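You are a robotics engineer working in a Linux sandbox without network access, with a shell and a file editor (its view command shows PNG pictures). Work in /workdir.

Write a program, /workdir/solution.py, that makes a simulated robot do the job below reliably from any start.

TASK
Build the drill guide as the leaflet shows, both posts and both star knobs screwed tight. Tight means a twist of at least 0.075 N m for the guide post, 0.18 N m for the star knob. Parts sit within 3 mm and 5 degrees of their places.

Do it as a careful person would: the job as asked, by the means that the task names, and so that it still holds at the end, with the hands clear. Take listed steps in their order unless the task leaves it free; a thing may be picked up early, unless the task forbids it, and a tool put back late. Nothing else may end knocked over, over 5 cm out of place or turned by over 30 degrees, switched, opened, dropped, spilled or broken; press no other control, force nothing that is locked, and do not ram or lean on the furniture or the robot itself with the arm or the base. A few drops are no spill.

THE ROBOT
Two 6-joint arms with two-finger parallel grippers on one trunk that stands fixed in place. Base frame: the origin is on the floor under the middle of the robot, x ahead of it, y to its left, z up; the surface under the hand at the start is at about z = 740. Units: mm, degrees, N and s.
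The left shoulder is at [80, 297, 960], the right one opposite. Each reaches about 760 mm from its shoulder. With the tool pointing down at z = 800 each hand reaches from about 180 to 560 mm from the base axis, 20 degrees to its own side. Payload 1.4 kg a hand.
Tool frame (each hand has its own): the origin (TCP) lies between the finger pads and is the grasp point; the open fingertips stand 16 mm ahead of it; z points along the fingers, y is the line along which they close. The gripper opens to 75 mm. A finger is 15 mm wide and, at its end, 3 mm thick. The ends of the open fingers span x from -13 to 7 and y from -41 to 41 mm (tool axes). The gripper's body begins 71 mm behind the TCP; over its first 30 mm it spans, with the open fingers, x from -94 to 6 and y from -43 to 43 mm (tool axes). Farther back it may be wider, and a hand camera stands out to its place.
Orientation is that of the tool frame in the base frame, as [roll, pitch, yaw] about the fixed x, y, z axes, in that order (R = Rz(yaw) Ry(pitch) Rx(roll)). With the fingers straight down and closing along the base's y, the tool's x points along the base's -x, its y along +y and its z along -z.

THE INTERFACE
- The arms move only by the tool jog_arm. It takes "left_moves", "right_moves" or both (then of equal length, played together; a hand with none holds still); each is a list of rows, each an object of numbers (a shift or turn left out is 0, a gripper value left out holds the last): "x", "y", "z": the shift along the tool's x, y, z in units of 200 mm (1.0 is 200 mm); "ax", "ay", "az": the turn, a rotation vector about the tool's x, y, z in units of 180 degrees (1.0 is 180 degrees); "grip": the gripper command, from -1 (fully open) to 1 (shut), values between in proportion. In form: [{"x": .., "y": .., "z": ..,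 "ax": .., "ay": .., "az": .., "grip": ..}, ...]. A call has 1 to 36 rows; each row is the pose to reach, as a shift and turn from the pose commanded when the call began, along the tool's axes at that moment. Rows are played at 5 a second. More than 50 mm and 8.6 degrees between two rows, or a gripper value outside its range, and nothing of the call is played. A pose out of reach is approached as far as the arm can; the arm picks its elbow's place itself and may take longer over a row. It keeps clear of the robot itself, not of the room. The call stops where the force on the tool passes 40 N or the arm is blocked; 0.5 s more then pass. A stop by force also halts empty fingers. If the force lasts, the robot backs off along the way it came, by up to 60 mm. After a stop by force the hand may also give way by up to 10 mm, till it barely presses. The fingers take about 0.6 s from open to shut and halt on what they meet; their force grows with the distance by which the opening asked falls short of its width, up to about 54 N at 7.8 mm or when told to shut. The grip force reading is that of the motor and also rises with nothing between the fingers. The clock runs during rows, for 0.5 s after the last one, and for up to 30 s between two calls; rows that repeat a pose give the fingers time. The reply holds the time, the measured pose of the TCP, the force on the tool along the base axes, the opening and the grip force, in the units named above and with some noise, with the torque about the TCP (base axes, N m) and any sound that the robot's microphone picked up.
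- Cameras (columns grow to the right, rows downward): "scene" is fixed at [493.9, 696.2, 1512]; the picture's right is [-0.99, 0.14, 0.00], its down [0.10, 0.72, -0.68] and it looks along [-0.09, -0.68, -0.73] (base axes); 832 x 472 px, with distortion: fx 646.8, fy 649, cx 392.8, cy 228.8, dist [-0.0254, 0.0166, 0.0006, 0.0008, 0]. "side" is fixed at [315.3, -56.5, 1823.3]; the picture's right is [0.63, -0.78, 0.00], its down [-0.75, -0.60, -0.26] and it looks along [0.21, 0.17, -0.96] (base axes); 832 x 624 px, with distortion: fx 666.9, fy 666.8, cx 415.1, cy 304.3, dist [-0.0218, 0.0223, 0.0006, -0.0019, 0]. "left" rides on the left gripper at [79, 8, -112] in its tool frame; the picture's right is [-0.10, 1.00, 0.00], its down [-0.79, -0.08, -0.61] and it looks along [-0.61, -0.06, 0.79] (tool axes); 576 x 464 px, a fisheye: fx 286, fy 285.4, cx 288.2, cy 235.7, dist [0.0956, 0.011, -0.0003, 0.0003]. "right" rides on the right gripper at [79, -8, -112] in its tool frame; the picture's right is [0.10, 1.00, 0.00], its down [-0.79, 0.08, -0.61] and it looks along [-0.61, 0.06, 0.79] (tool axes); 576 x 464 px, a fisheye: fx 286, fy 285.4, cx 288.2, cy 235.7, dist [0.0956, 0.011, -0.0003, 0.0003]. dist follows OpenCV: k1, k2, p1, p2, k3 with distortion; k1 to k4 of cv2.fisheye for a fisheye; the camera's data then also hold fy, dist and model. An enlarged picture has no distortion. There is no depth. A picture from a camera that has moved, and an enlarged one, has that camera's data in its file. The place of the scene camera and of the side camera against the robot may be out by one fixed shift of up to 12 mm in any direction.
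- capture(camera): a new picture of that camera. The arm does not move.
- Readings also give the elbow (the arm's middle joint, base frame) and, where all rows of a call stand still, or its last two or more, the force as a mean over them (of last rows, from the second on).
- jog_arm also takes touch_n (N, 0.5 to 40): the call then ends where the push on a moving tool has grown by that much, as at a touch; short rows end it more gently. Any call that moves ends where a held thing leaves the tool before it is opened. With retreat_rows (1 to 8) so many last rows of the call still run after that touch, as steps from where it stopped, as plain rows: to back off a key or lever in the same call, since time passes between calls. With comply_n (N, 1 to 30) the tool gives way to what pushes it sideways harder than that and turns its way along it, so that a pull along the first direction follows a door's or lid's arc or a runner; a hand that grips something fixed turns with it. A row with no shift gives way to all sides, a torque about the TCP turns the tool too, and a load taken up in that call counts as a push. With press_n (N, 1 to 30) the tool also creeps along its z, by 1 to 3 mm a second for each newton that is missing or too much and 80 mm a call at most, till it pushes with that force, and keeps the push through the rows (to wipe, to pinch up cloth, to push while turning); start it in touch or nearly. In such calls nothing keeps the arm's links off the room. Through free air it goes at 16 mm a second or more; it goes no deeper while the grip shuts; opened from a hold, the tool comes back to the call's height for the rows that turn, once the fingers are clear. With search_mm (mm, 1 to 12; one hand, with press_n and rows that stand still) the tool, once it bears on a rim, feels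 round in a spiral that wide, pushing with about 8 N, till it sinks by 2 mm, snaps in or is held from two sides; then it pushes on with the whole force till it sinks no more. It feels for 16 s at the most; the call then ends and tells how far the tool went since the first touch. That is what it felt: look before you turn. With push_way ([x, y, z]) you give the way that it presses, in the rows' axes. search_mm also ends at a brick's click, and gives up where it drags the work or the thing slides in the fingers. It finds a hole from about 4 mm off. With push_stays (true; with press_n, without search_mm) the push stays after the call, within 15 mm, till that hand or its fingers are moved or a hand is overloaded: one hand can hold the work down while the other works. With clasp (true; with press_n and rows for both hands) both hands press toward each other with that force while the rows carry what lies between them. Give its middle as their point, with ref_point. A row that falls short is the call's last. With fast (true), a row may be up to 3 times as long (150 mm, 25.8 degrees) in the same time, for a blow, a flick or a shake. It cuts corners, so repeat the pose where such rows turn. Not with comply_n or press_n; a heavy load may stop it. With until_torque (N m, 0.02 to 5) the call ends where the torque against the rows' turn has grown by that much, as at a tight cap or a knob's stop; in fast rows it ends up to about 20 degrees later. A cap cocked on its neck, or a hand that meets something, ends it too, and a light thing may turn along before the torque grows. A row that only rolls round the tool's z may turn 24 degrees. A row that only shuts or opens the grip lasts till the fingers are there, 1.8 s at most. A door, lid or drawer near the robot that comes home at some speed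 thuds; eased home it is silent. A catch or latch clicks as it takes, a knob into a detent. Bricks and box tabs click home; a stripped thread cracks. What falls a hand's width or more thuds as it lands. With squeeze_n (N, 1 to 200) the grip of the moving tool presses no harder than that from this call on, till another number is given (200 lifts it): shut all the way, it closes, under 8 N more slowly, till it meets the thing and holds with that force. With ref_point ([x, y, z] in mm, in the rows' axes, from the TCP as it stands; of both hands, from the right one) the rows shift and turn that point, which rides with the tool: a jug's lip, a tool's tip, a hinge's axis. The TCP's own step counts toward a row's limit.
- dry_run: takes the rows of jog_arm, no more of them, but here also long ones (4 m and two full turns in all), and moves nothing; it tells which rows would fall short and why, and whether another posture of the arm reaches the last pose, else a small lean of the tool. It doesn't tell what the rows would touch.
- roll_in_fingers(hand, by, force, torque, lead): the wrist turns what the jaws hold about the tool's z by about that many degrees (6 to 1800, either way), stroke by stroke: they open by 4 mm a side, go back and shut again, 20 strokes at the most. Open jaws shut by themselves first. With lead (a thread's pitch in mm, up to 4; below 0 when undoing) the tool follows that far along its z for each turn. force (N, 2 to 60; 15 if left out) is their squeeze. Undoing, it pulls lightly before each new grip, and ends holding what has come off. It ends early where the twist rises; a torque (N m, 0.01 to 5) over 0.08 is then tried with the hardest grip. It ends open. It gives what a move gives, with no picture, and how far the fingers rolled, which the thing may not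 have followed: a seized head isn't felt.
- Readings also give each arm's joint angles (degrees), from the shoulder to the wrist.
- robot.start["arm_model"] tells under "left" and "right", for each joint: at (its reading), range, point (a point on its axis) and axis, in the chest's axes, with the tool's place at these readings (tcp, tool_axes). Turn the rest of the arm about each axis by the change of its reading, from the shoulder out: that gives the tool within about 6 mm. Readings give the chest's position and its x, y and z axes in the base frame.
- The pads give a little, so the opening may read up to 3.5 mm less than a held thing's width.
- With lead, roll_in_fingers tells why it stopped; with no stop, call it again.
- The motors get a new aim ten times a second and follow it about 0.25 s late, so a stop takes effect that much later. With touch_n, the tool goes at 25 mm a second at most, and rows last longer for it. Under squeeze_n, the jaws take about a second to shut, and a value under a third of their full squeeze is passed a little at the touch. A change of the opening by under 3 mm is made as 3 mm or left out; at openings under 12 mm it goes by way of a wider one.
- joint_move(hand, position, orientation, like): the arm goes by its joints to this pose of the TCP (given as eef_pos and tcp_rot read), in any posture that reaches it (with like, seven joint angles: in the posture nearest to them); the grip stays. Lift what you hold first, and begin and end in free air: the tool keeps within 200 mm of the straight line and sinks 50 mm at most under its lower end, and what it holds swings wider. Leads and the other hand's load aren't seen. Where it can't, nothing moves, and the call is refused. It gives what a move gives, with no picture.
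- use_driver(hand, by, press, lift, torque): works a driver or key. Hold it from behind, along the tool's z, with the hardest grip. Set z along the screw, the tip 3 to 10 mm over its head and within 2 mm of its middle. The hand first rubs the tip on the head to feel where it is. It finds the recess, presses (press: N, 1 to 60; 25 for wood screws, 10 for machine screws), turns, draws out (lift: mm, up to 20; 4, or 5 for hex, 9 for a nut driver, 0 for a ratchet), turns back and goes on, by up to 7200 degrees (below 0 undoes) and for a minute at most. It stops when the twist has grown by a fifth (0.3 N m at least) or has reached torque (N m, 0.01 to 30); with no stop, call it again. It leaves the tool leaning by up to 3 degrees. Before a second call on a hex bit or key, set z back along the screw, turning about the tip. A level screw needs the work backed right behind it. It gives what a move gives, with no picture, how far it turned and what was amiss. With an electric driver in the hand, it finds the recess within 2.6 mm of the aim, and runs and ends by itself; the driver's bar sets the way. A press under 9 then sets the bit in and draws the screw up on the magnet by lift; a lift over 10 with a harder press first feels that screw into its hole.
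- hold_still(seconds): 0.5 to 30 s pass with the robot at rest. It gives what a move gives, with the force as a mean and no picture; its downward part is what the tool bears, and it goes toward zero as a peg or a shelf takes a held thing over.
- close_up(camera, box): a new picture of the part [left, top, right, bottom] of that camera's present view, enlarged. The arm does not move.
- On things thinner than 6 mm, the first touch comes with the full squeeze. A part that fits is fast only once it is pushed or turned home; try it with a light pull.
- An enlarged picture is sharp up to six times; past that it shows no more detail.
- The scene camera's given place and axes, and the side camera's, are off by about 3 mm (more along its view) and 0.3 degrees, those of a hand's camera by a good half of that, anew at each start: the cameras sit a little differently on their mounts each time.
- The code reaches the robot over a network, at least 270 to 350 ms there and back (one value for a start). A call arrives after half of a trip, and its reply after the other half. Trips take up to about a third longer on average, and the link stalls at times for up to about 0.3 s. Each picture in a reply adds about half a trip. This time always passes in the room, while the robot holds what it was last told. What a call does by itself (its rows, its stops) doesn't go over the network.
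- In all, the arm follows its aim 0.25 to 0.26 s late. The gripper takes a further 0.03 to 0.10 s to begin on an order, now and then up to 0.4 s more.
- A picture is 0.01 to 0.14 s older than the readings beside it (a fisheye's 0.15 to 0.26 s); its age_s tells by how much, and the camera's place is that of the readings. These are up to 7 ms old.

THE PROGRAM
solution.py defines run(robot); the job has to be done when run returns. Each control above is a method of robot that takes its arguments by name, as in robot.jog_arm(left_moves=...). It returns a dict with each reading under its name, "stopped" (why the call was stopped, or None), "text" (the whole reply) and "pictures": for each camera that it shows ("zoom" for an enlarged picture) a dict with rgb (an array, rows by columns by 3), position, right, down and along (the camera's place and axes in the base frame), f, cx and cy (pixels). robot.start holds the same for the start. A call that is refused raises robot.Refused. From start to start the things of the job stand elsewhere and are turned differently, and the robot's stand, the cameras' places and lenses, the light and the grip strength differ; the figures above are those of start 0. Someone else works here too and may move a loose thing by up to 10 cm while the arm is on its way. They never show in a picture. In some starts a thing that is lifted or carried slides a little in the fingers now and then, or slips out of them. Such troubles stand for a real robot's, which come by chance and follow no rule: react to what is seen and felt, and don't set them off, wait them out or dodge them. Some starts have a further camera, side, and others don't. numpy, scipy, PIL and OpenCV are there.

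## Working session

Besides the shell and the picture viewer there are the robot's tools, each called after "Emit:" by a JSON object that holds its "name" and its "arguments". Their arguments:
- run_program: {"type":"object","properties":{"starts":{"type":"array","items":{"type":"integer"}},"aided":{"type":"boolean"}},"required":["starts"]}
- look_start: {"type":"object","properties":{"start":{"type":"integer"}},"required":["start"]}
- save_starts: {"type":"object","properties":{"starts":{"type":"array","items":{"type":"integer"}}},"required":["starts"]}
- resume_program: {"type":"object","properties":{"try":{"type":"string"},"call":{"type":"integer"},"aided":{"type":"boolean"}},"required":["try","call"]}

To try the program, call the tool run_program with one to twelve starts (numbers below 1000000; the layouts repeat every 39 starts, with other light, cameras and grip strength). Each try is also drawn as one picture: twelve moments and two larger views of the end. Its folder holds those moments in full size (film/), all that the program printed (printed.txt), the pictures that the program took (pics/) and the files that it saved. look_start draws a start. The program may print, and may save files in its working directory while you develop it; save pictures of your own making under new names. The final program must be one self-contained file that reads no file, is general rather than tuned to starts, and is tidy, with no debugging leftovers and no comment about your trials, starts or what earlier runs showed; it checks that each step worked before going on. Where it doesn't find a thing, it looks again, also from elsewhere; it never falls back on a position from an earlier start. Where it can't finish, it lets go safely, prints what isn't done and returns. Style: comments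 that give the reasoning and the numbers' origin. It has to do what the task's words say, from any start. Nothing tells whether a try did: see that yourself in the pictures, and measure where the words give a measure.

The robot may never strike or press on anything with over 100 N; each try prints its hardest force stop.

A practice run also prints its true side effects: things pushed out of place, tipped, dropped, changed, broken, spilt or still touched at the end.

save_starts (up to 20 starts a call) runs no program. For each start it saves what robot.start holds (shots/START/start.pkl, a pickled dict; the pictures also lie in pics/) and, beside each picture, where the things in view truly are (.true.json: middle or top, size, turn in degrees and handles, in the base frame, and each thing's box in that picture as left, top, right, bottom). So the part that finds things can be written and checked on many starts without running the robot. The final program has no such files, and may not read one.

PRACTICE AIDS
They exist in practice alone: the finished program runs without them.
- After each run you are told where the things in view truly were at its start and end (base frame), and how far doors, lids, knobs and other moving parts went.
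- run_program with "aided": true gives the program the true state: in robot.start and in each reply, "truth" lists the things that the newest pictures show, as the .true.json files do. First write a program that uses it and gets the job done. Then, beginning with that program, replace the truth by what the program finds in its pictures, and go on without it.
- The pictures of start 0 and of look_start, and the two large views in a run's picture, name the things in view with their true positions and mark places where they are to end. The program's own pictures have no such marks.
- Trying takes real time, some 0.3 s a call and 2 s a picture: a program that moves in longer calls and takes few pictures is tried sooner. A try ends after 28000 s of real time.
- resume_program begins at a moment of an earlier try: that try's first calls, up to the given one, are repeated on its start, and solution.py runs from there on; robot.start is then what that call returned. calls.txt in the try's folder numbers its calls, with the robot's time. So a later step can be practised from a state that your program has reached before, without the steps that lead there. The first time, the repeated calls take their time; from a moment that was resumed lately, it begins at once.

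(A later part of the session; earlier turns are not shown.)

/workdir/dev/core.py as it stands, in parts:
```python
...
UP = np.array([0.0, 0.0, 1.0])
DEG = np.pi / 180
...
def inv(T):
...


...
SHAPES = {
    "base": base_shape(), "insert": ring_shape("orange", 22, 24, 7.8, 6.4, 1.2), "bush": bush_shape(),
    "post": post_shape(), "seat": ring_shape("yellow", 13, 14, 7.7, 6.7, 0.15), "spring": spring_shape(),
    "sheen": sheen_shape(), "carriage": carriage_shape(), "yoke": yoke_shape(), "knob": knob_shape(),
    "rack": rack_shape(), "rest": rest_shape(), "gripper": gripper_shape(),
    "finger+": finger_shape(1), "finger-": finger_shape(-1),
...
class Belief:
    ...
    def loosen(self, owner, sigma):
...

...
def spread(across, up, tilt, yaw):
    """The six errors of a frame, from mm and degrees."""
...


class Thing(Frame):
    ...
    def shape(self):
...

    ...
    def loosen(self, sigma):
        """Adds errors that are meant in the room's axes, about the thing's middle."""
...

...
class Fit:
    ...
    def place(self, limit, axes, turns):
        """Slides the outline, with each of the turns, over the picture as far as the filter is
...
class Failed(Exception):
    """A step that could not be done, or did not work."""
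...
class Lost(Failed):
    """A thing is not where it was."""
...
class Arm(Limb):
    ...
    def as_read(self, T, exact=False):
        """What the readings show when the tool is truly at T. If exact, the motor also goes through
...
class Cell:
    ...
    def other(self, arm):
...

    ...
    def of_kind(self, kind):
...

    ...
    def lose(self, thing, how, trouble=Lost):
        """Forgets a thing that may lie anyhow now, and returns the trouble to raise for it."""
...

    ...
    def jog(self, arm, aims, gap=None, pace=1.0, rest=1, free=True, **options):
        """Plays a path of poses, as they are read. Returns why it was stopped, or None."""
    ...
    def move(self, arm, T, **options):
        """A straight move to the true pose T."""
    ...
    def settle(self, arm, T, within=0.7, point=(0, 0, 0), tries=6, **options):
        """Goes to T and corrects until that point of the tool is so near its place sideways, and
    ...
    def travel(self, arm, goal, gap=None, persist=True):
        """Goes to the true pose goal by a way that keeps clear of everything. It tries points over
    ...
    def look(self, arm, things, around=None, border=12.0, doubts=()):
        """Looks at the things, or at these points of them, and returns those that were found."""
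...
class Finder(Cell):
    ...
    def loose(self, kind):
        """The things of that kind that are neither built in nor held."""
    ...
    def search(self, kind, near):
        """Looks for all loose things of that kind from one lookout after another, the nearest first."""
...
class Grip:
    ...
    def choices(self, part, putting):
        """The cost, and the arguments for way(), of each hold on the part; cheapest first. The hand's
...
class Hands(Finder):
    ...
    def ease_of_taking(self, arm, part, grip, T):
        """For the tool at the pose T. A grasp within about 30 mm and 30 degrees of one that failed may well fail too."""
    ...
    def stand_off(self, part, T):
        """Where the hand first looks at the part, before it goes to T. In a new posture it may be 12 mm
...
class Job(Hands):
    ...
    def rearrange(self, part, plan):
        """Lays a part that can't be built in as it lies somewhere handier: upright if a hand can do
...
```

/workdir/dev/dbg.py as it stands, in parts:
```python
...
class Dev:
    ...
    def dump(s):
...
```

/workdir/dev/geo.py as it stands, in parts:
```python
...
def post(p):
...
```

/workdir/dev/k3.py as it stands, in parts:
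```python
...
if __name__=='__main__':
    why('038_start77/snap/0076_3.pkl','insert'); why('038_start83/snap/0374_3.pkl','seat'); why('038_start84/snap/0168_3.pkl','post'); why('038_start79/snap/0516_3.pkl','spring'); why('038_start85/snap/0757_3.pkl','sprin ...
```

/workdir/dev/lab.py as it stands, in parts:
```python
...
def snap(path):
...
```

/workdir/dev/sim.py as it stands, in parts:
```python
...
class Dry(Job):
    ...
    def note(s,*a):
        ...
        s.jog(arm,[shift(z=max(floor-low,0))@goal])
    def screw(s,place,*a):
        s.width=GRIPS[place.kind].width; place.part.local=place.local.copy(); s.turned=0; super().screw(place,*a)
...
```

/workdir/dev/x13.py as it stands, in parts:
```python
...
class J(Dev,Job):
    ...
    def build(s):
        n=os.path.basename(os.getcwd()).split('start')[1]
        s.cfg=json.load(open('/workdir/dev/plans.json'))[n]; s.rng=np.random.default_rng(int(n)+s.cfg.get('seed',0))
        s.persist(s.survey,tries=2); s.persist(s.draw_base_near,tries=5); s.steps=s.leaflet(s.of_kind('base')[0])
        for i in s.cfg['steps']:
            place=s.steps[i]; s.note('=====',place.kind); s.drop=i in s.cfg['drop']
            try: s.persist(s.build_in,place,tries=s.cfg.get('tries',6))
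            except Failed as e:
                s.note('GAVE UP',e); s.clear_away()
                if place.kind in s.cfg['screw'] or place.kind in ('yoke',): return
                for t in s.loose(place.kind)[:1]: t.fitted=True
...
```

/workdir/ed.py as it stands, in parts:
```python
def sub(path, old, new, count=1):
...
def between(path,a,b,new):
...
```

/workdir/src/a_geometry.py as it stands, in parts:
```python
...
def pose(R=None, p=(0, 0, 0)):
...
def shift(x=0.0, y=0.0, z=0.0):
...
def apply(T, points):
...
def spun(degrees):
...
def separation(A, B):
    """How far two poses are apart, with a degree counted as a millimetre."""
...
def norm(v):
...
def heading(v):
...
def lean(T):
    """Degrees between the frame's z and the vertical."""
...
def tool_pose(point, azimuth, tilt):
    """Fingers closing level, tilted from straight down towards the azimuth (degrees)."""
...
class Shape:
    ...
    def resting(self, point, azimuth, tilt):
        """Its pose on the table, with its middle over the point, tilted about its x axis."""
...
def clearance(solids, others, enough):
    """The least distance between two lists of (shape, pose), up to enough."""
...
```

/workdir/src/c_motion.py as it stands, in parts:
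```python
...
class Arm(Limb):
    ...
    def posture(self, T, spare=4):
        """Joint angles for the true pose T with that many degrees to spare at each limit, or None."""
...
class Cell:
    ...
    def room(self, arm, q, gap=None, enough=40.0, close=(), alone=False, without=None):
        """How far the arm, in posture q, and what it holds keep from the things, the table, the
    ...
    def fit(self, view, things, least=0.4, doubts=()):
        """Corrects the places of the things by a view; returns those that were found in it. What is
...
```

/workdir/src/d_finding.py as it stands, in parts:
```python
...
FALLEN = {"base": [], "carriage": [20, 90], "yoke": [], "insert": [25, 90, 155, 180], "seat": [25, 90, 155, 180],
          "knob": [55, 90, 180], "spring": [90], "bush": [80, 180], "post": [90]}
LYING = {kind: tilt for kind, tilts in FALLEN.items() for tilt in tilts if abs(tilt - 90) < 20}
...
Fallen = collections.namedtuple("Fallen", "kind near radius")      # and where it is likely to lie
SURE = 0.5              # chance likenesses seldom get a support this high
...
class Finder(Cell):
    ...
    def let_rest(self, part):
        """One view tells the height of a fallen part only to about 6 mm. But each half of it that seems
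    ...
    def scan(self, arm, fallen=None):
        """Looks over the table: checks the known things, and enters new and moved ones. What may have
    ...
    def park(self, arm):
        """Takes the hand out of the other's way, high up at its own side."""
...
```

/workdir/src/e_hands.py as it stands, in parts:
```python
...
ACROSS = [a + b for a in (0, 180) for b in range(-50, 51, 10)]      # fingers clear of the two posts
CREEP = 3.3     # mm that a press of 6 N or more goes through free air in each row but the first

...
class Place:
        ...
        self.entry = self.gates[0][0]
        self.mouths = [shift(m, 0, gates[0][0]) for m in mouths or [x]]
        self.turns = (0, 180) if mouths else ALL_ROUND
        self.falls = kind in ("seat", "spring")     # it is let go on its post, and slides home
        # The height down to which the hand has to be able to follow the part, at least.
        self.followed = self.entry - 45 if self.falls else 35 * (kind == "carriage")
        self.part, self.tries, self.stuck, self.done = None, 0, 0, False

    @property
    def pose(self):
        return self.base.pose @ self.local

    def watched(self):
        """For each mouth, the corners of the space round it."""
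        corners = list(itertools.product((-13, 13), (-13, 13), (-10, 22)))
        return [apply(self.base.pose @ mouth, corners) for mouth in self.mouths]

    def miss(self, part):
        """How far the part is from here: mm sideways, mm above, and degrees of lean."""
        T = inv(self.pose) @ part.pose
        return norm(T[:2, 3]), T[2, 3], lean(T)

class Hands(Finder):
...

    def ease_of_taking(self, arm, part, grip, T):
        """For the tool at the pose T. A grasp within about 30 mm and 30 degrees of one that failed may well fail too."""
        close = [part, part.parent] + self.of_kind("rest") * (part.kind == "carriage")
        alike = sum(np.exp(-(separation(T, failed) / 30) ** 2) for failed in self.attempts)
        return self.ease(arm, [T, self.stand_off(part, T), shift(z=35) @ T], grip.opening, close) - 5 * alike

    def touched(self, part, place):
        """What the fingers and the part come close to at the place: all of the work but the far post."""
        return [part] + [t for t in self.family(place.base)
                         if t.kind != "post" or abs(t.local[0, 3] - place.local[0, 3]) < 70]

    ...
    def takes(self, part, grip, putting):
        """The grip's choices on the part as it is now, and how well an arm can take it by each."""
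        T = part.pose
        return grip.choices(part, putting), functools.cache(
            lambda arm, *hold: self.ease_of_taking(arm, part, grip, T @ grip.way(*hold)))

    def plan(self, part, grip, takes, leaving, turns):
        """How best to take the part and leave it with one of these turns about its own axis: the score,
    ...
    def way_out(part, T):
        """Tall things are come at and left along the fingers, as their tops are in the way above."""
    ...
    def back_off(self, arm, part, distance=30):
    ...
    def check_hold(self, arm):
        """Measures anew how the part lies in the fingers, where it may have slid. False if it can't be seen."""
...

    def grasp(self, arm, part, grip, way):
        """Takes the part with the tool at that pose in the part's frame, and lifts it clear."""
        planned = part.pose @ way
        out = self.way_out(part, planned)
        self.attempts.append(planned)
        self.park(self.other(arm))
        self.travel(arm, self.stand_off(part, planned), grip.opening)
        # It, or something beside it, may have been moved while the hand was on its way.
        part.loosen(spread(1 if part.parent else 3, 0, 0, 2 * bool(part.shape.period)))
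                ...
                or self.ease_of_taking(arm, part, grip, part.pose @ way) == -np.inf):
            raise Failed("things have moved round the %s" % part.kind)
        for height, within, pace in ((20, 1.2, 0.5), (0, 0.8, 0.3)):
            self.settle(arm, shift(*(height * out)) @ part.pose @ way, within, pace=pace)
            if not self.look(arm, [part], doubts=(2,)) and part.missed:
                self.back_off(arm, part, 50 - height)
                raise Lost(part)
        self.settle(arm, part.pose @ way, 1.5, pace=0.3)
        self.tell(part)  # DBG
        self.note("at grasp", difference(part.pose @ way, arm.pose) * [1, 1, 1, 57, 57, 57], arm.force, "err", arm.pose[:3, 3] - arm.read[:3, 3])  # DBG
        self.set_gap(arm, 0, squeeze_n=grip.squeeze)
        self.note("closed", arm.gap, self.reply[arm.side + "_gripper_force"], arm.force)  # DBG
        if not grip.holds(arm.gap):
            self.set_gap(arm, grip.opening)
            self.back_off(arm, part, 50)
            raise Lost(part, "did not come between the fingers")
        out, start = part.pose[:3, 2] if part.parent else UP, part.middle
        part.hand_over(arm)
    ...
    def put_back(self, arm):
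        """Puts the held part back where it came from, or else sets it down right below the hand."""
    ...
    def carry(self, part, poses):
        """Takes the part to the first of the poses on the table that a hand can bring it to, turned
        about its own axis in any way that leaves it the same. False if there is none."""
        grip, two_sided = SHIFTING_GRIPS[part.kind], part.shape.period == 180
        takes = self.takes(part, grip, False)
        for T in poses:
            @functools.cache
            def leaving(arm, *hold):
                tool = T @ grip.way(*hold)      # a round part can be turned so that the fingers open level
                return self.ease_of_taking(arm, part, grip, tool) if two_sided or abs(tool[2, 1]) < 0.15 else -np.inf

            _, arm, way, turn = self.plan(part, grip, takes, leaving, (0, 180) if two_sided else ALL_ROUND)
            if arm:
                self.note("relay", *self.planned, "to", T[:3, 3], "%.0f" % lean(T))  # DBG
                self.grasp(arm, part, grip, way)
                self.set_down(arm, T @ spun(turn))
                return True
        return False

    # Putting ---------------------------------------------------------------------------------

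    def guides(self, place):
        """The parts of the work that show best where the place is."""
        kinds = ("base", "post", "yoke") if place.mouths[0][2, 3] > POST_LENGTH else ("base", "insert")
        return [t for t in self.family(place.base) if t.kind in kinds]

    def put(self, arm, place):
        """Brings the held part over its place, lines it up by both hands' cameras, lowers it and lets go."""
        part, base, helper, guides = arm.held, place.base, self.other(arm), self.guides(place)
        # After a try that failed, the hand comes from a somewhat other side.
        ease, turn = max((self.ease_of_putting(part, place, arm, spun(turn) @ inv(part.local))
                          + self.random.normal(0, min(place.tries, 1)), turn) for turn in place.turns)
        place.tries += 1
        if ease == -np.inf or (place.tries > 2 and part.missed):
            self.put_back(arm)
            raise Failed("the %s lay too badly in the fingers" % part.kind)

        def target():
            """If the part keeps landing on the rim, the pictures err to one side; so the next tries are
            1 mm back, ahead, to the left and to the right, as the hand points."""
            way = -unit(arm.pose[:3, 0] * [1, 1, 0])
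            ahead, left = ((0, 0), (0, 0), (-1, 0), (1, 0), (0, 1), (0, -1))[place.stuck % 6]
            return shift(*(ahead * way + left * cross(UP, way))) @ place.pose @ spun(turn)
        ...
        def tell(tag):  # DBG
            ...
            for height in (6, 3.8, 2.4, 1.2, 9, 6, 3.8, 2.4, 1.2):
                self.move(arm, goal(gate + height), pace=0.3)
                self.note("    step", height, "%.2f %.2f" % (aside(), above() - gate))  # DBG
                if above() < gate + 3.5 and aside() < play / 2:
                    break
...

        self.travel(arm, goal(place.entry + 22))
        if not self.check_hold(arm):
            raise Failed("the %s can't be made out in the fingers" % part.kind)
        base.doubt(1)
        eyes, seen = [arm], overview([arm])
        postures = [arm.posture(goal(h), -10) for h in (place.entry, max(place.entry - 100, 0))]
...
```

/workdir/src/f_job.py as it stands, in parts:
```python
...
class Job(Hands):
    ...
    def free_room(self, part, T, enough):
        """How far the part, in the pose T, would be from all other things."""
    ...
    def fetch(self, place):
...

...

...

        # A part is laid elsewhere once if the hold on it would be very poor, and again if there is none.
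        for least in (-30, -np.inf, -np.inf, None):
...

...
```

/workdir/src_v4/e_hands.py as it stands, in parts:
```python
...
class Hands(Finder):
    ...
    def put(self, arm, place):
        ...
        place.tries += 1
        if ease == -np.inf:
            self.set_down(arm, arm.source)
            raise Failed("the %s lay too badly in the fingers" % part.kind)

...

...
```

View /workdir/pics/m.png

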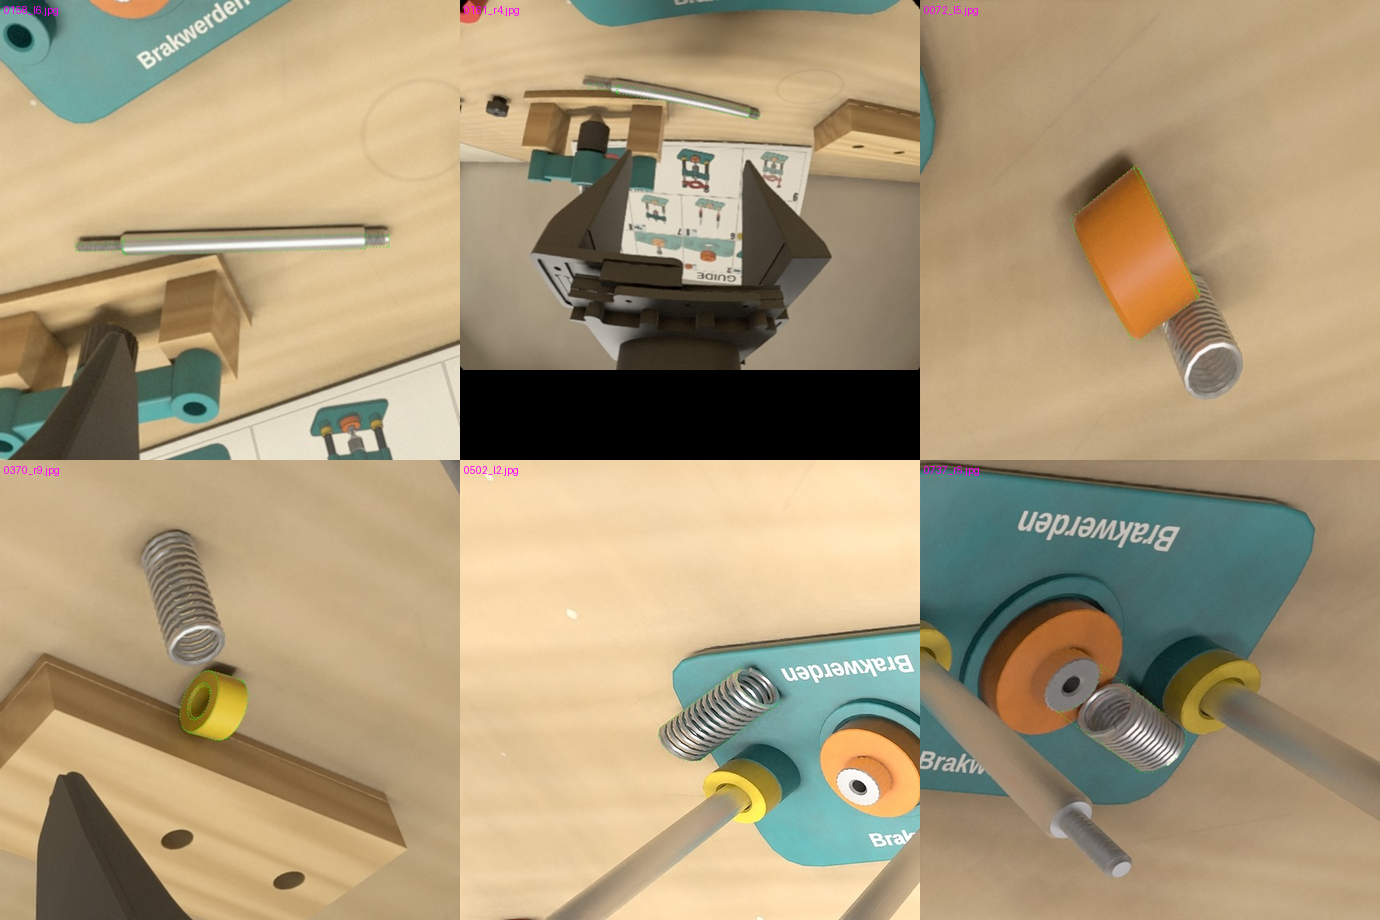

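```bash
cd /workdir/dev; cat > k4.py <<'E'
from lab import *
c,arm,v,ts,a,k=snap('038_start84/snap/0168_3.pkl'); c.fit(v,ts,*a,**k)
part=[t for t in c.loose('post') if t.lies][0]
part.put(None,part.shape.resting(np.array([567.8,-72.1]),heading(part.pose[:,2])+90,90),np.zeros(6)); print(part.middle,part.pose[:3,2],part.pose[:3,3])
grip=SHIFTING_GRIPS['post']; ch=grip.choices(part,False); print(len(ch))
import collections
for arm in c.arms:
    why=collections.Counter()
    for cost,h in ch:
        T=part.pose@grip.way(*h); poses=[T,c.stand_off(part,T),shift(z=35)@T]
        if any(apply(T,SHAPES[n].skin)[:,2].min()<TABLE+2 for n in('camera','gripper')): why[h[2],'table']+=1; continue
        qs=[arm.posture(P) for P in poses]
        if any(q is None for q in qs): why[h[2],'reach']+=1; continue
        r=min(c.room(arm,q,grip.opening,14,[part],alone=True) for q in qs)
        why[h[2],'room' if r<2 else 'ok']+=1
        if r>=2: print(arm.side,h,round(cost,1),round(r,1),c.ease_of_taking(arm,part,grip,T))
    print(arm.side,sorted(why.items()))
c.grasp=lambda *a:print('grasp',c.planned); c.set_down=lambda arm,T:print(T[:3,3])
print(c.rearrange(part,lambda p:(0,)))
E
python3 k4.py; awk '/def posture\(/,/def solids/' ../src/c_motion.py
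```

```text
[567.8 -72.1 746. ] [-0.47 -0.88  0.  ] [610.04   7.94 746.  ]
114
left [((30, 'reach'), 32), ((30, 'table'), 6), ((85, 'reach'), 32), ((85, 'table'), 6), ((135, 'reach'), 32), ((135, 'table'), 6)]
right [((30, 'reach'), 28), ((30, 'room'), 4), ((30, 'table'), 6), ((85, 'reach'), 26), ((85, 'room'), 6), ((85, 'table'), 6), ((135, 'reach'), 24), ((135, 'room'), 8), ((135, 'table'), 6)]
False
    def posture(self, T, spare=4):
        """Joint angles for the true pose T with that many degrees to spare at each limit, or None."""
        q = self.solve(self.as_read(T))
        if q is None or (np.abs(q - self.limits.mean(1)) > np.ptp(self.limits, axis=1) / 2 - spare * DEG).any():
            return None
        return q if self.bend(q) > self.LEAST_BEND + 2 * spare * DEG else None

    def pose_at(self, q):
        return self.forward(q)[0] @ step(self.effects(q) @ self.errors)

    def solids(self, q=None, gap=None):
```

```bash
cd /workdir; cat > /tmp/ps.py <<'E'
import glob,re,collections,numpy as np
res=collections.defaultdict(list)
for f in sorted(glob.glob('/workdir/runs/03[4678]_start*/log.txt')):
    cur=None
    for l in open(f):
        m=re.search(r' plan (\w+) (\w+) ([-\d.]+) \((-?\d+), (-?\d+), (\w+)',l)
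        if m: cur=dict(kind=m[1],score=float(m[3]),tilt=int(m[5]),fallen=m[6]!='None',stuck=0,nov=0,put=False)
        if not cur: continue
        if 'hover' in l: cur['put']=True
        if 'STUCK' in l: cur['stuck']+=1
        if 'no viewpoint' in l: cur['nov']=1
        if ('FAILED' in l or 'released' in l):
            if cur['put'] and cur['fallen']: res[cur['kind'],'neg' if cur['tilt']<0 else 'pos'].append((round(cur['score']),cur['tilt'],cur['stuck'],'F' if 'FAILED' in l else '', 'n'*cur['nov']))
            cur=None
for k in sorted(res): print(k,' '.join('%d/%d%s%s%s'%(s,t,'s'*st,F,n) for s,t,st,F,n in sorted(res[k])))
E
python3 /tmp/ps.py
```

```text
('bush', 'neg') -19/-36ssssFn -19/-24sFn -16/-24n -15/-30n
('bush', 'pos') -13/48 -13/48ss -11/48 -11/48 -11/48
('carriage', 'pos') -19/54 -18/60 -16/54 -16/54 -16/54 -16/54 -16/54 -16/54 -16/54 -16/54 -16/54 -16/54 -16/54 -16/54 -16/54 -16/54 -15/54 -15/54 -14/54 -14/54 -14/54
('insert', 'pos') -3/6 -3/18 -2/6 -2/6 -2/12 -2/12 -2/24 -1/12 -1/12 0/12
('knob', 'neg') -24/-36sn -21/-36n
('knob', 'pos') -29/60 -28/54ssssF -22/54 -22/60sF -21/54s -21/54ss -21/60 -20/60 -19/54s -19/54ss -18/54 -18/54 -18/54sF
('post', 'neg') -29/-48 -25/-36 -24/-42 -22/-42 -19/-30
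('post', 'pos') -26/60 -22/60 -22/60 -20/54 -20/54 -20/60 -20/60 -19/54 -19/54 -19/60 -19/60ss -18/54 -18/54 -18/60ss
('seat', 'pos') -20/78 -19/54 -16/60 -10/54 -9/54 -9/54 -9/54 -9/54 -9/54 -9/60 -9/60 -8/54 -8/54 -8/54 -8/54 -8/54 -8/54 -8/54 -8/60 -7/54 -7/54 -7/54 -7/54 -7/54 -6/54
('spring', 'pos') -27/78 -20/60 -16/60 -14/60ssF -13/60
```

```bash
cd /workdir; for k in bush knob; do grep -h " plan $k .*None" runs/03[0-8]_start*/log.txt | awk '{print int($6)}' | sort -n | uniq -c | head -6 | tr '\n' ';'; echo; done; awk '/^def finger_shape/,/^SHAPES/' src/a_geometry.py; awk '/def solids/,/^class Cell/' src/c_motion.py; awk '/^def tool_pose/,/^def [a-s]/' src/a_geometry.py | head -12
```

```text
      2 -24;      1 -16;      2 -15;      1 -14;      5 -13;      3 -11;
      1 -11;      1 -10;      1 -9;      1 -7;      2 -5;      7 -3;
def finger_shape(side):
    """One finger, in the tool frame, with its pad at y = 0."""
    def mirrored(points):
        return np.array(points, float) * [1, side, 1]

    s = Shape()
    s.hull(mirrored([(6, 0, 16), (6, 2.6, 16), (-6.6, 0, 15), (-6.6, 2.6, 15),
                     (6, 1, -11.5), (6, 7.7, -11.5), (-29, 0.6, -11.5), (-29, 7.7, -11.5)]), 3.5)
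    s.hull(mirrored([(6, 1, -11.5), (6, 7.7, -11.5), (-29, 0.6, -11.5), (-29, 7.7, -11.5),
                     (-62, 2, -47), (-62, 22, -47), (6, 2, -47), (6, 22, -47)]))
    s.hull(mirrored([(-62, 2, -47), (-62, 22, -47), (6, 2, -47), (6, 22, -47)]
                    + [(x, y, z) for x in (6, -102) for y in (3, 28) for z in (-60, -76)]))
    # Its outline against the table, as the hand's own camera sees it.
    for ends in ([(3.2, 0, 15.6), (-5.5, -0.1, 14.7)], [(-9.4, 0, 11.4), (-29.3, 0.6, -12.1)],
                 [(6, 3, 14.1), (5.9, 7.15, -8.8)], [(5.9, 8.65, -14), (6.1, 17.55, -35.8)],
                 [(5.3, 0.95, 16), (5.7, 1.7, 16.1)]):
        s.curve(mirrored(ends))
    return s


def gripper_shape():
    """The gripper's body and motor."""
    s = Shape().box((-100, 9), (-46, 46), (-100, -71)).tube(30, -200, -100, -44)
    s.box((-100, 6), (-30, 30), (-71, -59))     # the fingers' racks
    return s.box((-98, -70), (-20, 20), (-122, -100))


SHAPES = {
    def solids(self, q=None, gap=None):
        """The shapes of fingers, gripper, camera, wrist and forearm, each with its pose."""
        T, q = (self.pose, self.q) if q is None else (self.pose_at(q), q)
        gap = self.gap if gap is None else gap
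        _, axes, points = self.forward(q)
        roll = q[5] * (self.axes[5] @ self.tool[:3, 2]) / DEG
        along = unit(points[3] - points[2])
        return [(SHAPES["finger+"], T @ shift(y=gap / 2)), (SHAPES["finger-"], T @ shift(y=-gap / 2)),
                (SHAPES["gripper"], T), (SHAPES["camera"], T),
                (SHAPES["wrist"], T @ shift(x=-44) @ spun(-roll) @ shift(x=44)),
                (SHAPES["forearm"], pose(np.c_[axes[2], cross(along, axes[2]), along], points[2]))]


class Cell:
def tool_pose(point, azimuth, tilt):
    """Fingers closing level, tilted from straight down towards the azimuth (degrees)."""
    return shift(*point) @ spun(azimuth) @ pose(rot([0, (180 - tilt) * DEG, 0]))


# ---------------------------------------------------------------------------------------------
# Shapes: edges to match in pictures, and solids that hide things or stand in the way
# ---------------------------------------------------------------------------------------------

class Shape:
    """Made of upright tubes and convex hulls. Each edge has a trust: the rims that touch the
    table merge with their own shadow and show 1 to 2 mm too wide, so they count little."""
```

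```bash
cd /workdir; cat > /tmp/e4.py <<'E'
from ed import *
sub('d_finding.py','''"knob": [55, 90, 180], "spring": [90], "bush": [80, 180], "post": [90]}''','''"knob": [25, 55, 90, 180], "spring": [65, 90], "bush": [45, 80, 180], "post": [90]}''')
between('e_hands.py','    def ease_of_taking(self','    def touched(self','''    def ease_of_taking(self, arm, part, gap, T):
        """For the tool at the pose T. Within about 30 mm and 30 degrees of a try that failed, it may fail too."""
        close = [part, part.parent] + self.of_kind("rest") * (part.kind == "carriage")
        alike = sum(np.exp(-(separation(T, tried) / 30) ** 2) for tried in self.attempts)
        return self.ease(arm, [T, self.stand_off(part, T), shift(z=35) @ T], gap, close) - 5 * alike

''')
sub('e_hands.py','self.ease_of_taking(arm, part, grip, T @ grip.way(*hold))','self.ease_of_taking(arm, part, grip.opening, T @ grip.way(*hold))')
sub('e_hands.py','''                return self.ease_of_taking(arm, part, grip, tool) if two_sided or abs(tool[2, 1]) < 0.15 else -np.inf
''','''                level = two_sided or abs(tool[2, 1]) < 0.15
                return self.ease_of_taking(arm, part, grip.opening, tool) if level else -np.inf
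''')
between('e_hands.py','    def grasp(self','        self.tell(part)  # DBG\n        self.note("at grasp"','''    def close_in(self, arm, part, way, gap):
        """Brings the tool to that pose in the part's frame, and looks at the part on the way."""
        planned = part.pose @ way
        self.attempts.append(planned)
        self.park(self.other(arm))
        self.travel(arm, self.stand_off(part, planned), gap)
        # It, or something beside it, may have been moved while the hand was on its way.
        part.loosen(spread(1 if part.parent else 3, 0, 0, 2 * bool(part.shape.period)))
        seen = self.scan(arm, Fallen(part.kind, part.middle, 60) if part.lies else None)
        plain = part in seen and part.support > SURE    # enlarged, a spring's outline is ragged
        if not self.look(arm, [part], border=25, doubts=(6,)) and (part.missed or not plain):
            raise Lost(part)
        if separation(planned, part.pose @ way) > 30 or self.ease_of_taking(arm, part, gap, part.pose @ way) == -np.inf:
            raise Failed("things have moved round the %s" % part.kind)
        for height, within, pace in ((20, 1.2, 0.5), (0, 0.8, 0.3)):
            self.settle(arm, shift(*(height * self.way_out(part, planned))) @ part.pose @ way, within, pace=pace)
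            if not self.look(arm, [part], doubts=(2,)) and part.missed:
                self.back_off(arm, part, 50 - height)
                raise Lost(part)
        self.settle(arm, part.pose @ way, 1.5, pace=0.3)

    def grasp(self, arm, part, grip, way):
        """Takes the part with the tool at that pose in the part's frame, and lifts it clear."""
        self.close_in(arm, part, way, grip.opening)
''')
sub('e_hands.py','''    # Putting ------''','''    def pushes(self, part):
        """The ways that a part is free to go, each with a point to push at: the middle, or on a long part
        also near either end. Those come first that give it most room and bring it nearer to a hand's own side."""
        others = np.vstack([apply(t.pose, t.shape.skin) for t in self.things if t is not part])
        others = others[others[:, 2] > apply(part.pose, part.shape.skin)[:, 2].min() + 3]      # not what it lies on
        ends = [part.pose[:3, 2] * run for run in (-65, 65) if part.kind == "post"]
        least, rated = min(self.free_room(part, shift(z=2) @ part.pose, 1), 1) - 0.5, []
        for way, offset in itertools.product(apply(spun(a), [1, 0, 0]) for a in range(0, 360, 15)), [0] + ends):
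            if all(self.free_room(part, shift(*(far * way + 2 * UP)) @ part.pose, 2) > least for far in (8, 20, PUSH)):
                x, y, _ = end = part.middle + offset + PUSH * way
                room = min(norm((others - end)[:, :2]).min(), 70)
                rated.append((room - np.hypot(x - 400, abs(y) - 250) / 3 + self.random.normal(0, 3), way, offset))
        return [(way, part.middle + offset) for _, way, offset in sorted(rated, key=lambda r: -r[0])]

    def nudge(self, part):
        """Round parts roll until they meet something, and then leave no room for a finger at that side.
        Such a part is pushed to a freer place with shut fingers, if there is a way."""
        bottom = apply(part.pose, part.shape.skin)[:, 2].min()

        def start(arm, way, point, turn, tilt):
            """The tool's pose with the fingers just behind the part, and 3 mm or more over what it lies on."""
            height = max(bottom + 3.5 + 6 * np.sin(tilt * DEG), point[2] - 3)
            T = tool_pose((*point[:2], height), heading(point - arm.shoulder) + turn, tilt) @ shift(z=-16)
            while clearance([(SHAPES["finger+"], T), (SHAPES["finger-"], T)], [(part.shape, part.pose)], 4) < 3:
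                T = shift(*(-2 * way)) @ T
            ease = self.ease_of_taking(arm, part, 0, T)
            return ease if ease == -np.inf else ease + self.ease(arm, [shift(*(PUSH * way)) @ T], 0, [part]), arm, T

        for way, point in self.pushes(part):
            options = itertools.product(self.arms, range(-90, 91, 30), (10, 30, 50))
            ease, arm, T = max((start(arm, way, point, *hand) for arm, *hand in options), key=lambda s: s[0])
            if ease > -25:
                self.note("nudge", part.kind, arm.side, ease, way, T[:3, 3], lean(T))  # DBG
                self.close_in(arm, part, inv(part.pose) @ T, 0)
                self.jog(arm, [arm.as_read(shift(*(PUSH * way)) @ arm.pose)], pace=0.15, touch_n=15)
                self.move(arm, shift(*(50 * UP - 4 * way)) @ arm.pose, pace=0.3)
                raise self.lose(part, "had to be pushed to a freer place")

    # Putting ------''')
sub('e_hands.py','for way, offset in itertools.product(apply(spun(a), [1, 0, 0]) for a in range(0, 360, 15)), [0] + ends):','for way, offset in itertools.product([spun(azimuth)[:3, 0] for azimuth in range(0, 360, 15)], [0] + ends):')
sub('e_hands.py','''CREEP = 3.3 ''','''PUSH = 45.0     # mm that a fallen part is pushed: enough for an open finger and some room beside it
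CREEP = 3.3 ''')
sub('e_hands.py','''        if ease == -np.inf or (place.tries > 2 and part.missed):
''','''        if ease == -np.inf:
''')
sub('e_hands.py','''        if not self.check_hold(arm):
            raise Failed("the %s can't be made out''','''        if not self.check_hold(arm):
            if place.tries > 2:
                self.put_back(arm)
            raise Failed("the %s can't be made out''')
between('f_job.py','        # A part is laid elsewhere once if','        self.grasp(arm, part, grip, way)','''        for relaid in range(4):
            if not self.loose(place.kind):
                self.search(place.kind, place.pose[:3, 3])
            parts = self.loose(place.kind)
            # One that hangs in the work, or has fallen and may lie across it, has to be dealt with first.
            parts = [part for part in parts if part.root is place.base or lean(part.pose) > 12] or parts
            (score, arm, way, _), part = max(((plan(part), part) for part in parts), key=lambda pair: pair[0][0])
            arm and plan(part) and self.note("plan", *self.planned)  # DBG
            # A part is laid elsewhere once if the hold on it would be poor, and again if there is none. The
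            # bush and the knobs fit too closely for a hand that slants as much as it must to take them lying.
            poor = -np.inf if relaid else -12 if part.lies and part.kind in ("bush", "knob") else -30
            if score > poor or relaid == 3 or not self.rearrange(part, plan):
                break
        if arm is None:
            if part.lies or not part.parent and part.kind != "carriage":
                self.nudge(part)
            raise Lost(part, "can't be brought to its place from where it seems to be")
''')
E
PYTHONPATH=. python3 /tmp/e4.py; grep -n "ease_of_taking" src/*.py | cut -c1-150; ./build.sh; cd dev; cat > k5.py <<'E'
from lab import *
for path,kind in (('038_start77/snap/0076_3.pkl','insert'),('038_start83/snap/0374_3.pkl','seat'),('038_start84/snap/0168_3.pkl','post'),('038_start79/snap/0516_3.pkl','spring'),('038_start85/snap/0757_3.pkl','spring')):
    c,arm,v,ts,a,k=snap(path); c.fit(v,ts,*a,**k)
    part=[t for t in c.loose(kind) if lean(t.pose)>12][0]; c.let_rest(part)
    t0=time.time(); print(path,kind,part.middle,part.pose[:3,2],len(c.pushes(part)))
    c.note=print; c.close_in=c.jog=c.move=lambda *a,**k:None
    try: c.nudge(part); print('no way')
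    except Lost as e: pass
    print('  %.0f s'%(time.time()-t0))
E
python3 k5.py
```

```text
src/e_hands.py:142:    def ease_of_taking(self, arm, part, gap, T):
src/e_hands.py:162:            lambda arm, *hold: self.ease_of_taking(arm, part, grip.opening, T @ grip.way(*hold)))
src/e_hands.py:237:        if separation(planned, part.pose @ way) > 30 or self.ease_of_taking(arm, part, gap, part.pose @ way) == -np.inf:
src/e_hands.py:324:                return self.ease_of_taking(arm, part, grip.opening, tool) if level else -np.inf
src/e_hands.py:359:            ease = self.ease_of_taking(arm, part, 0, T)
038_start77/snap/0076_3.pkl insert [460.69 131.18 761.83] [-0.23  0.97 -0.  ] 24
nudge insert right -0.7234893955297245 [-0.5   0.87  0.  ] [468.24 102.8  772.69] 150.0
  1 s
038_start83/snap/0374_3.pkl seat [531.54 202.89 752.94] [-0.13  0.99  0.01] 13
nudge seat left -9.78683511035605 [-0.26 -0.97  0.  ] [526.52 226.49 760.22] 130.0
  3 s
038_start84/snap/0168_3.pkl post [566.85 -73.05 746.3 ] [-0.43 -0.9   0.02] 36
nudge post right -24.573162629602912 [-1.  0.  0.] [ 546.84 -140.99  757.43] 130.0
  1 s
038_start79/snap/0516_3.pkl spring [331.85 -59.27 759.06] [ 0.4  -0.92  0.01] 14
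nudge spring left -17.159974342774078 [-0.5  -0.87  0.  ] [337.45 -26.97 767.9 ] 130.0
  1 s
038_start85/snap/0757_3.pkl spring [367.07  25.   771.72] [-0.37 -0.93  0.07] 11
no way
  6 s
```

```bash
cd /workdir; cat > /tmp/e5.py <<'E'
from ed import *
between('e_hands.py','    def pushes(self','    # Putting ------','''    def pushes(self, part):
        """The ways that a part is free to go, each with a rating and a point to push at: its middle, or near
        either end of a post. It is to get room round it, and to come nearer to where a hand works best."""
        others = np.vstack([apply(t.pose, t.shape.skin) for t in self.things if t is not part])
        others = others[others[:, 2] > part.bottom + 3]     # not what it lies on
        points = [part.middle + run * part.pose[:3, 2] for run in ((-65, 0, 65) if part.kind == "post" else (0,))]
        least = self.free_room(part, shift(z=2) @ part.pose, 1) - 0.5
        for way, point in itertools.product([spun(azimuth)[:3, 0] for azimuth in range(0, 360, 15)], points):
            if all(self.free_room(part, shift(*(far * way + 2 * UP)) @ part.pose, 2) > least for far in (8, 20, PUSH)):
                x, y, _ = end = point + PUSH * way
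                middle = (point + part.middle) / 2
                gain = np.hypot(point[0] - 400, abs(point[1]) - 250) - np.hypot(x - 400, abs(y) - 250)
                yield min(norm((others - end)[:, :2]).min(), 70) / 3 + gain / 8, way, point

    def nudge(self, part):
        """Round parts roll until they meet something, and then leave no room for a finger at that side.
        Such a part is pushed to a freer place with shut fingers, if there is a way."""
        options = []
        for (rating, way, point), arm, turn, tilt in itertools.product(
                self.pushes(part), self.arms, (-80, -40, 0, 40, 80), (10, 30, 50)):
            # The fingers begin just behind the part, 3.5 mm or more over what it lies on.
            height = max(part.bottom + 3.5 + 6 * np.sin(tilt * DEG), point[2] - 3)
            T = tool_pose((*point[:2], height), heading(point - arm.shoulder) + turn, tilt) @ shift(z=-16)
            while clearance([(SHAPES["finger+"], T), (SHAPES["finger-"], T)], [(part.shape, part.pose)], 4) < 3:
                T = shift(*(-2 * way)) @ T
            ease = self.ease_of_taking(arm, part, 0, T)
            if ease > -np.inf:
                options.append((rating + ease + self.ease(arm, [shift(*(PUSH * way)) @ T], 0, [part]), arm, T, way))
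        score, arm, T, way = max(options, key=lambda option: option[0], default=(-np.inf, None, None, None))
        if score > -np.inf:
            self.note("nudge", part.kind, arm.side, score, way, T[:3, 3], lean(T))  # DBG
            self.close_in(arm, part, inv(part.pose) @ T, 0)
            self.jog(arm, [arm.as_read(shift(*(PUSH * way)) @ arm.pose)], pace=0.15, touch_n=15)
            self.move(arm, shift(*(50 * UP - 4 * way)) @ arm.pose, pace=0.3)
            raise self.lose(part, "had to be pushed to a freer place")

''')
sub('e_hands.py','''                middle = (point + part.middle) / 2
''','')
sub('b_vision.py','''    @property
    def lies(self):''','''    @property
    def bottom(self):
        return apply(self.pose, self.shape.skin)[:, 2].min()

    @property
    def lies(self):''')
sub('f_job.py','''            poor = -np.inf if relaid else -12 if part.lies and part.kind in ("bush", "knob") else -30
''','''            poor = -12 if part.lies and part.kind in ("bush", "knob") and relaid < 2 else -np.inf if relaid else -30
''')
E
PYTHONPATH=. python3 /tmp/e5.py; ./build.sh; cd dev; sed -i 's/len(c.pushes(part))/len(list(c.pushes(part)))/' k5.py; python3 k5.py
```

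```text
038_start77/snap/0076_3.pkl insert [460.69 131.18 761.83] [-0.23  0.97 -0.  ] 24
nudge insert right 20.798473083805195 [-0.5   0.87  0.  ] [468.24 102.8  772.69] 150.0
  10 s
038_start83/snap/0374_3.pkl seat [531.54 202.89 752.94] [-0.13  0.99  0.01] 13
nudge seat left -2.7447247064200577 [-0.26 -0.97  0.  ] [528.08 227.95 760.22] 130.0
  3 s
038_start84/snap/0168_3.pkl post [566.85 -73.05 746.3 ] [-0.43 -0.9   0.02] 36
nudge post left 21.779915767889875 [-0.97 -0.26  0.  ] [611.35  -0.95 757.43] 130.0
  9 s
038_start79/snap/0516_3.pkl spring [331.85 -59.27 759.06] [ 0.4  -0.92  0.01] 14
nudge spring left 3.9544727893830594 [-0.5  -0.87  0.  ] [337.45 -26.97 767.9 ] 130.0
  6 s
038_start85/snap/0757_3.pkl spring [367.07  25.   771.72] [-0.37 -0.93  0.07] 11
no way
  4 s
```

```bash
cd /workdir; python3 - <<'E'
import json
s=open('dev/x13.py').read()
s=s.replace("    def screw(s,place,*a):","""    pushed=False
    def grasp(s,arm,part,grip,way):
        if s.steps and s.cfg.get('nudge') and part.lies and not s.pushed: s.pushed=True; s.tell(part); s.nudge(part)
        super().grasp(arm,part,grip,way)
    def screw(s,place,*a):""").replace("s.drop=i in s.cfg['drop']","s.drop=i in s.cfg['drop']; s.pushed=False")
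open('dev/x13.py','w').write(s)
p={}
for n in range(86,96):
    drop=[0,1,4,6,7,10,11]
    if n%3==0: drop=[0,1,3,5,7,8,11]
    p[str(n)]={"steps":list(range(12)),"drop":drop,"screw":["post"],"tries":8,"rows":[2,8],"nudge":n%2==0}
json.dump(p,open('dev/plans.json','w'))
E
cd dev; python3 sim.py 5 | tail -2
```

```text
5 ok 36s 360,0,90 Rr-0/10 |in l-1/10 v3 |bu l-6/20 v3 |po l-3/28 v3 sl10/160 v1 |po l-3/28 v2 sr10/160 v-1 |se l-1/28 v4 |se l-4/44 v4 |sp l-1/20 v4 |sp l-1/20 v4 |ca r-6/36 v3 |yo r-1/10 v4 |kn r-1/20 v4 sl10/140 v3 |kn r-2/10 v4 sr10/140 v-3
```

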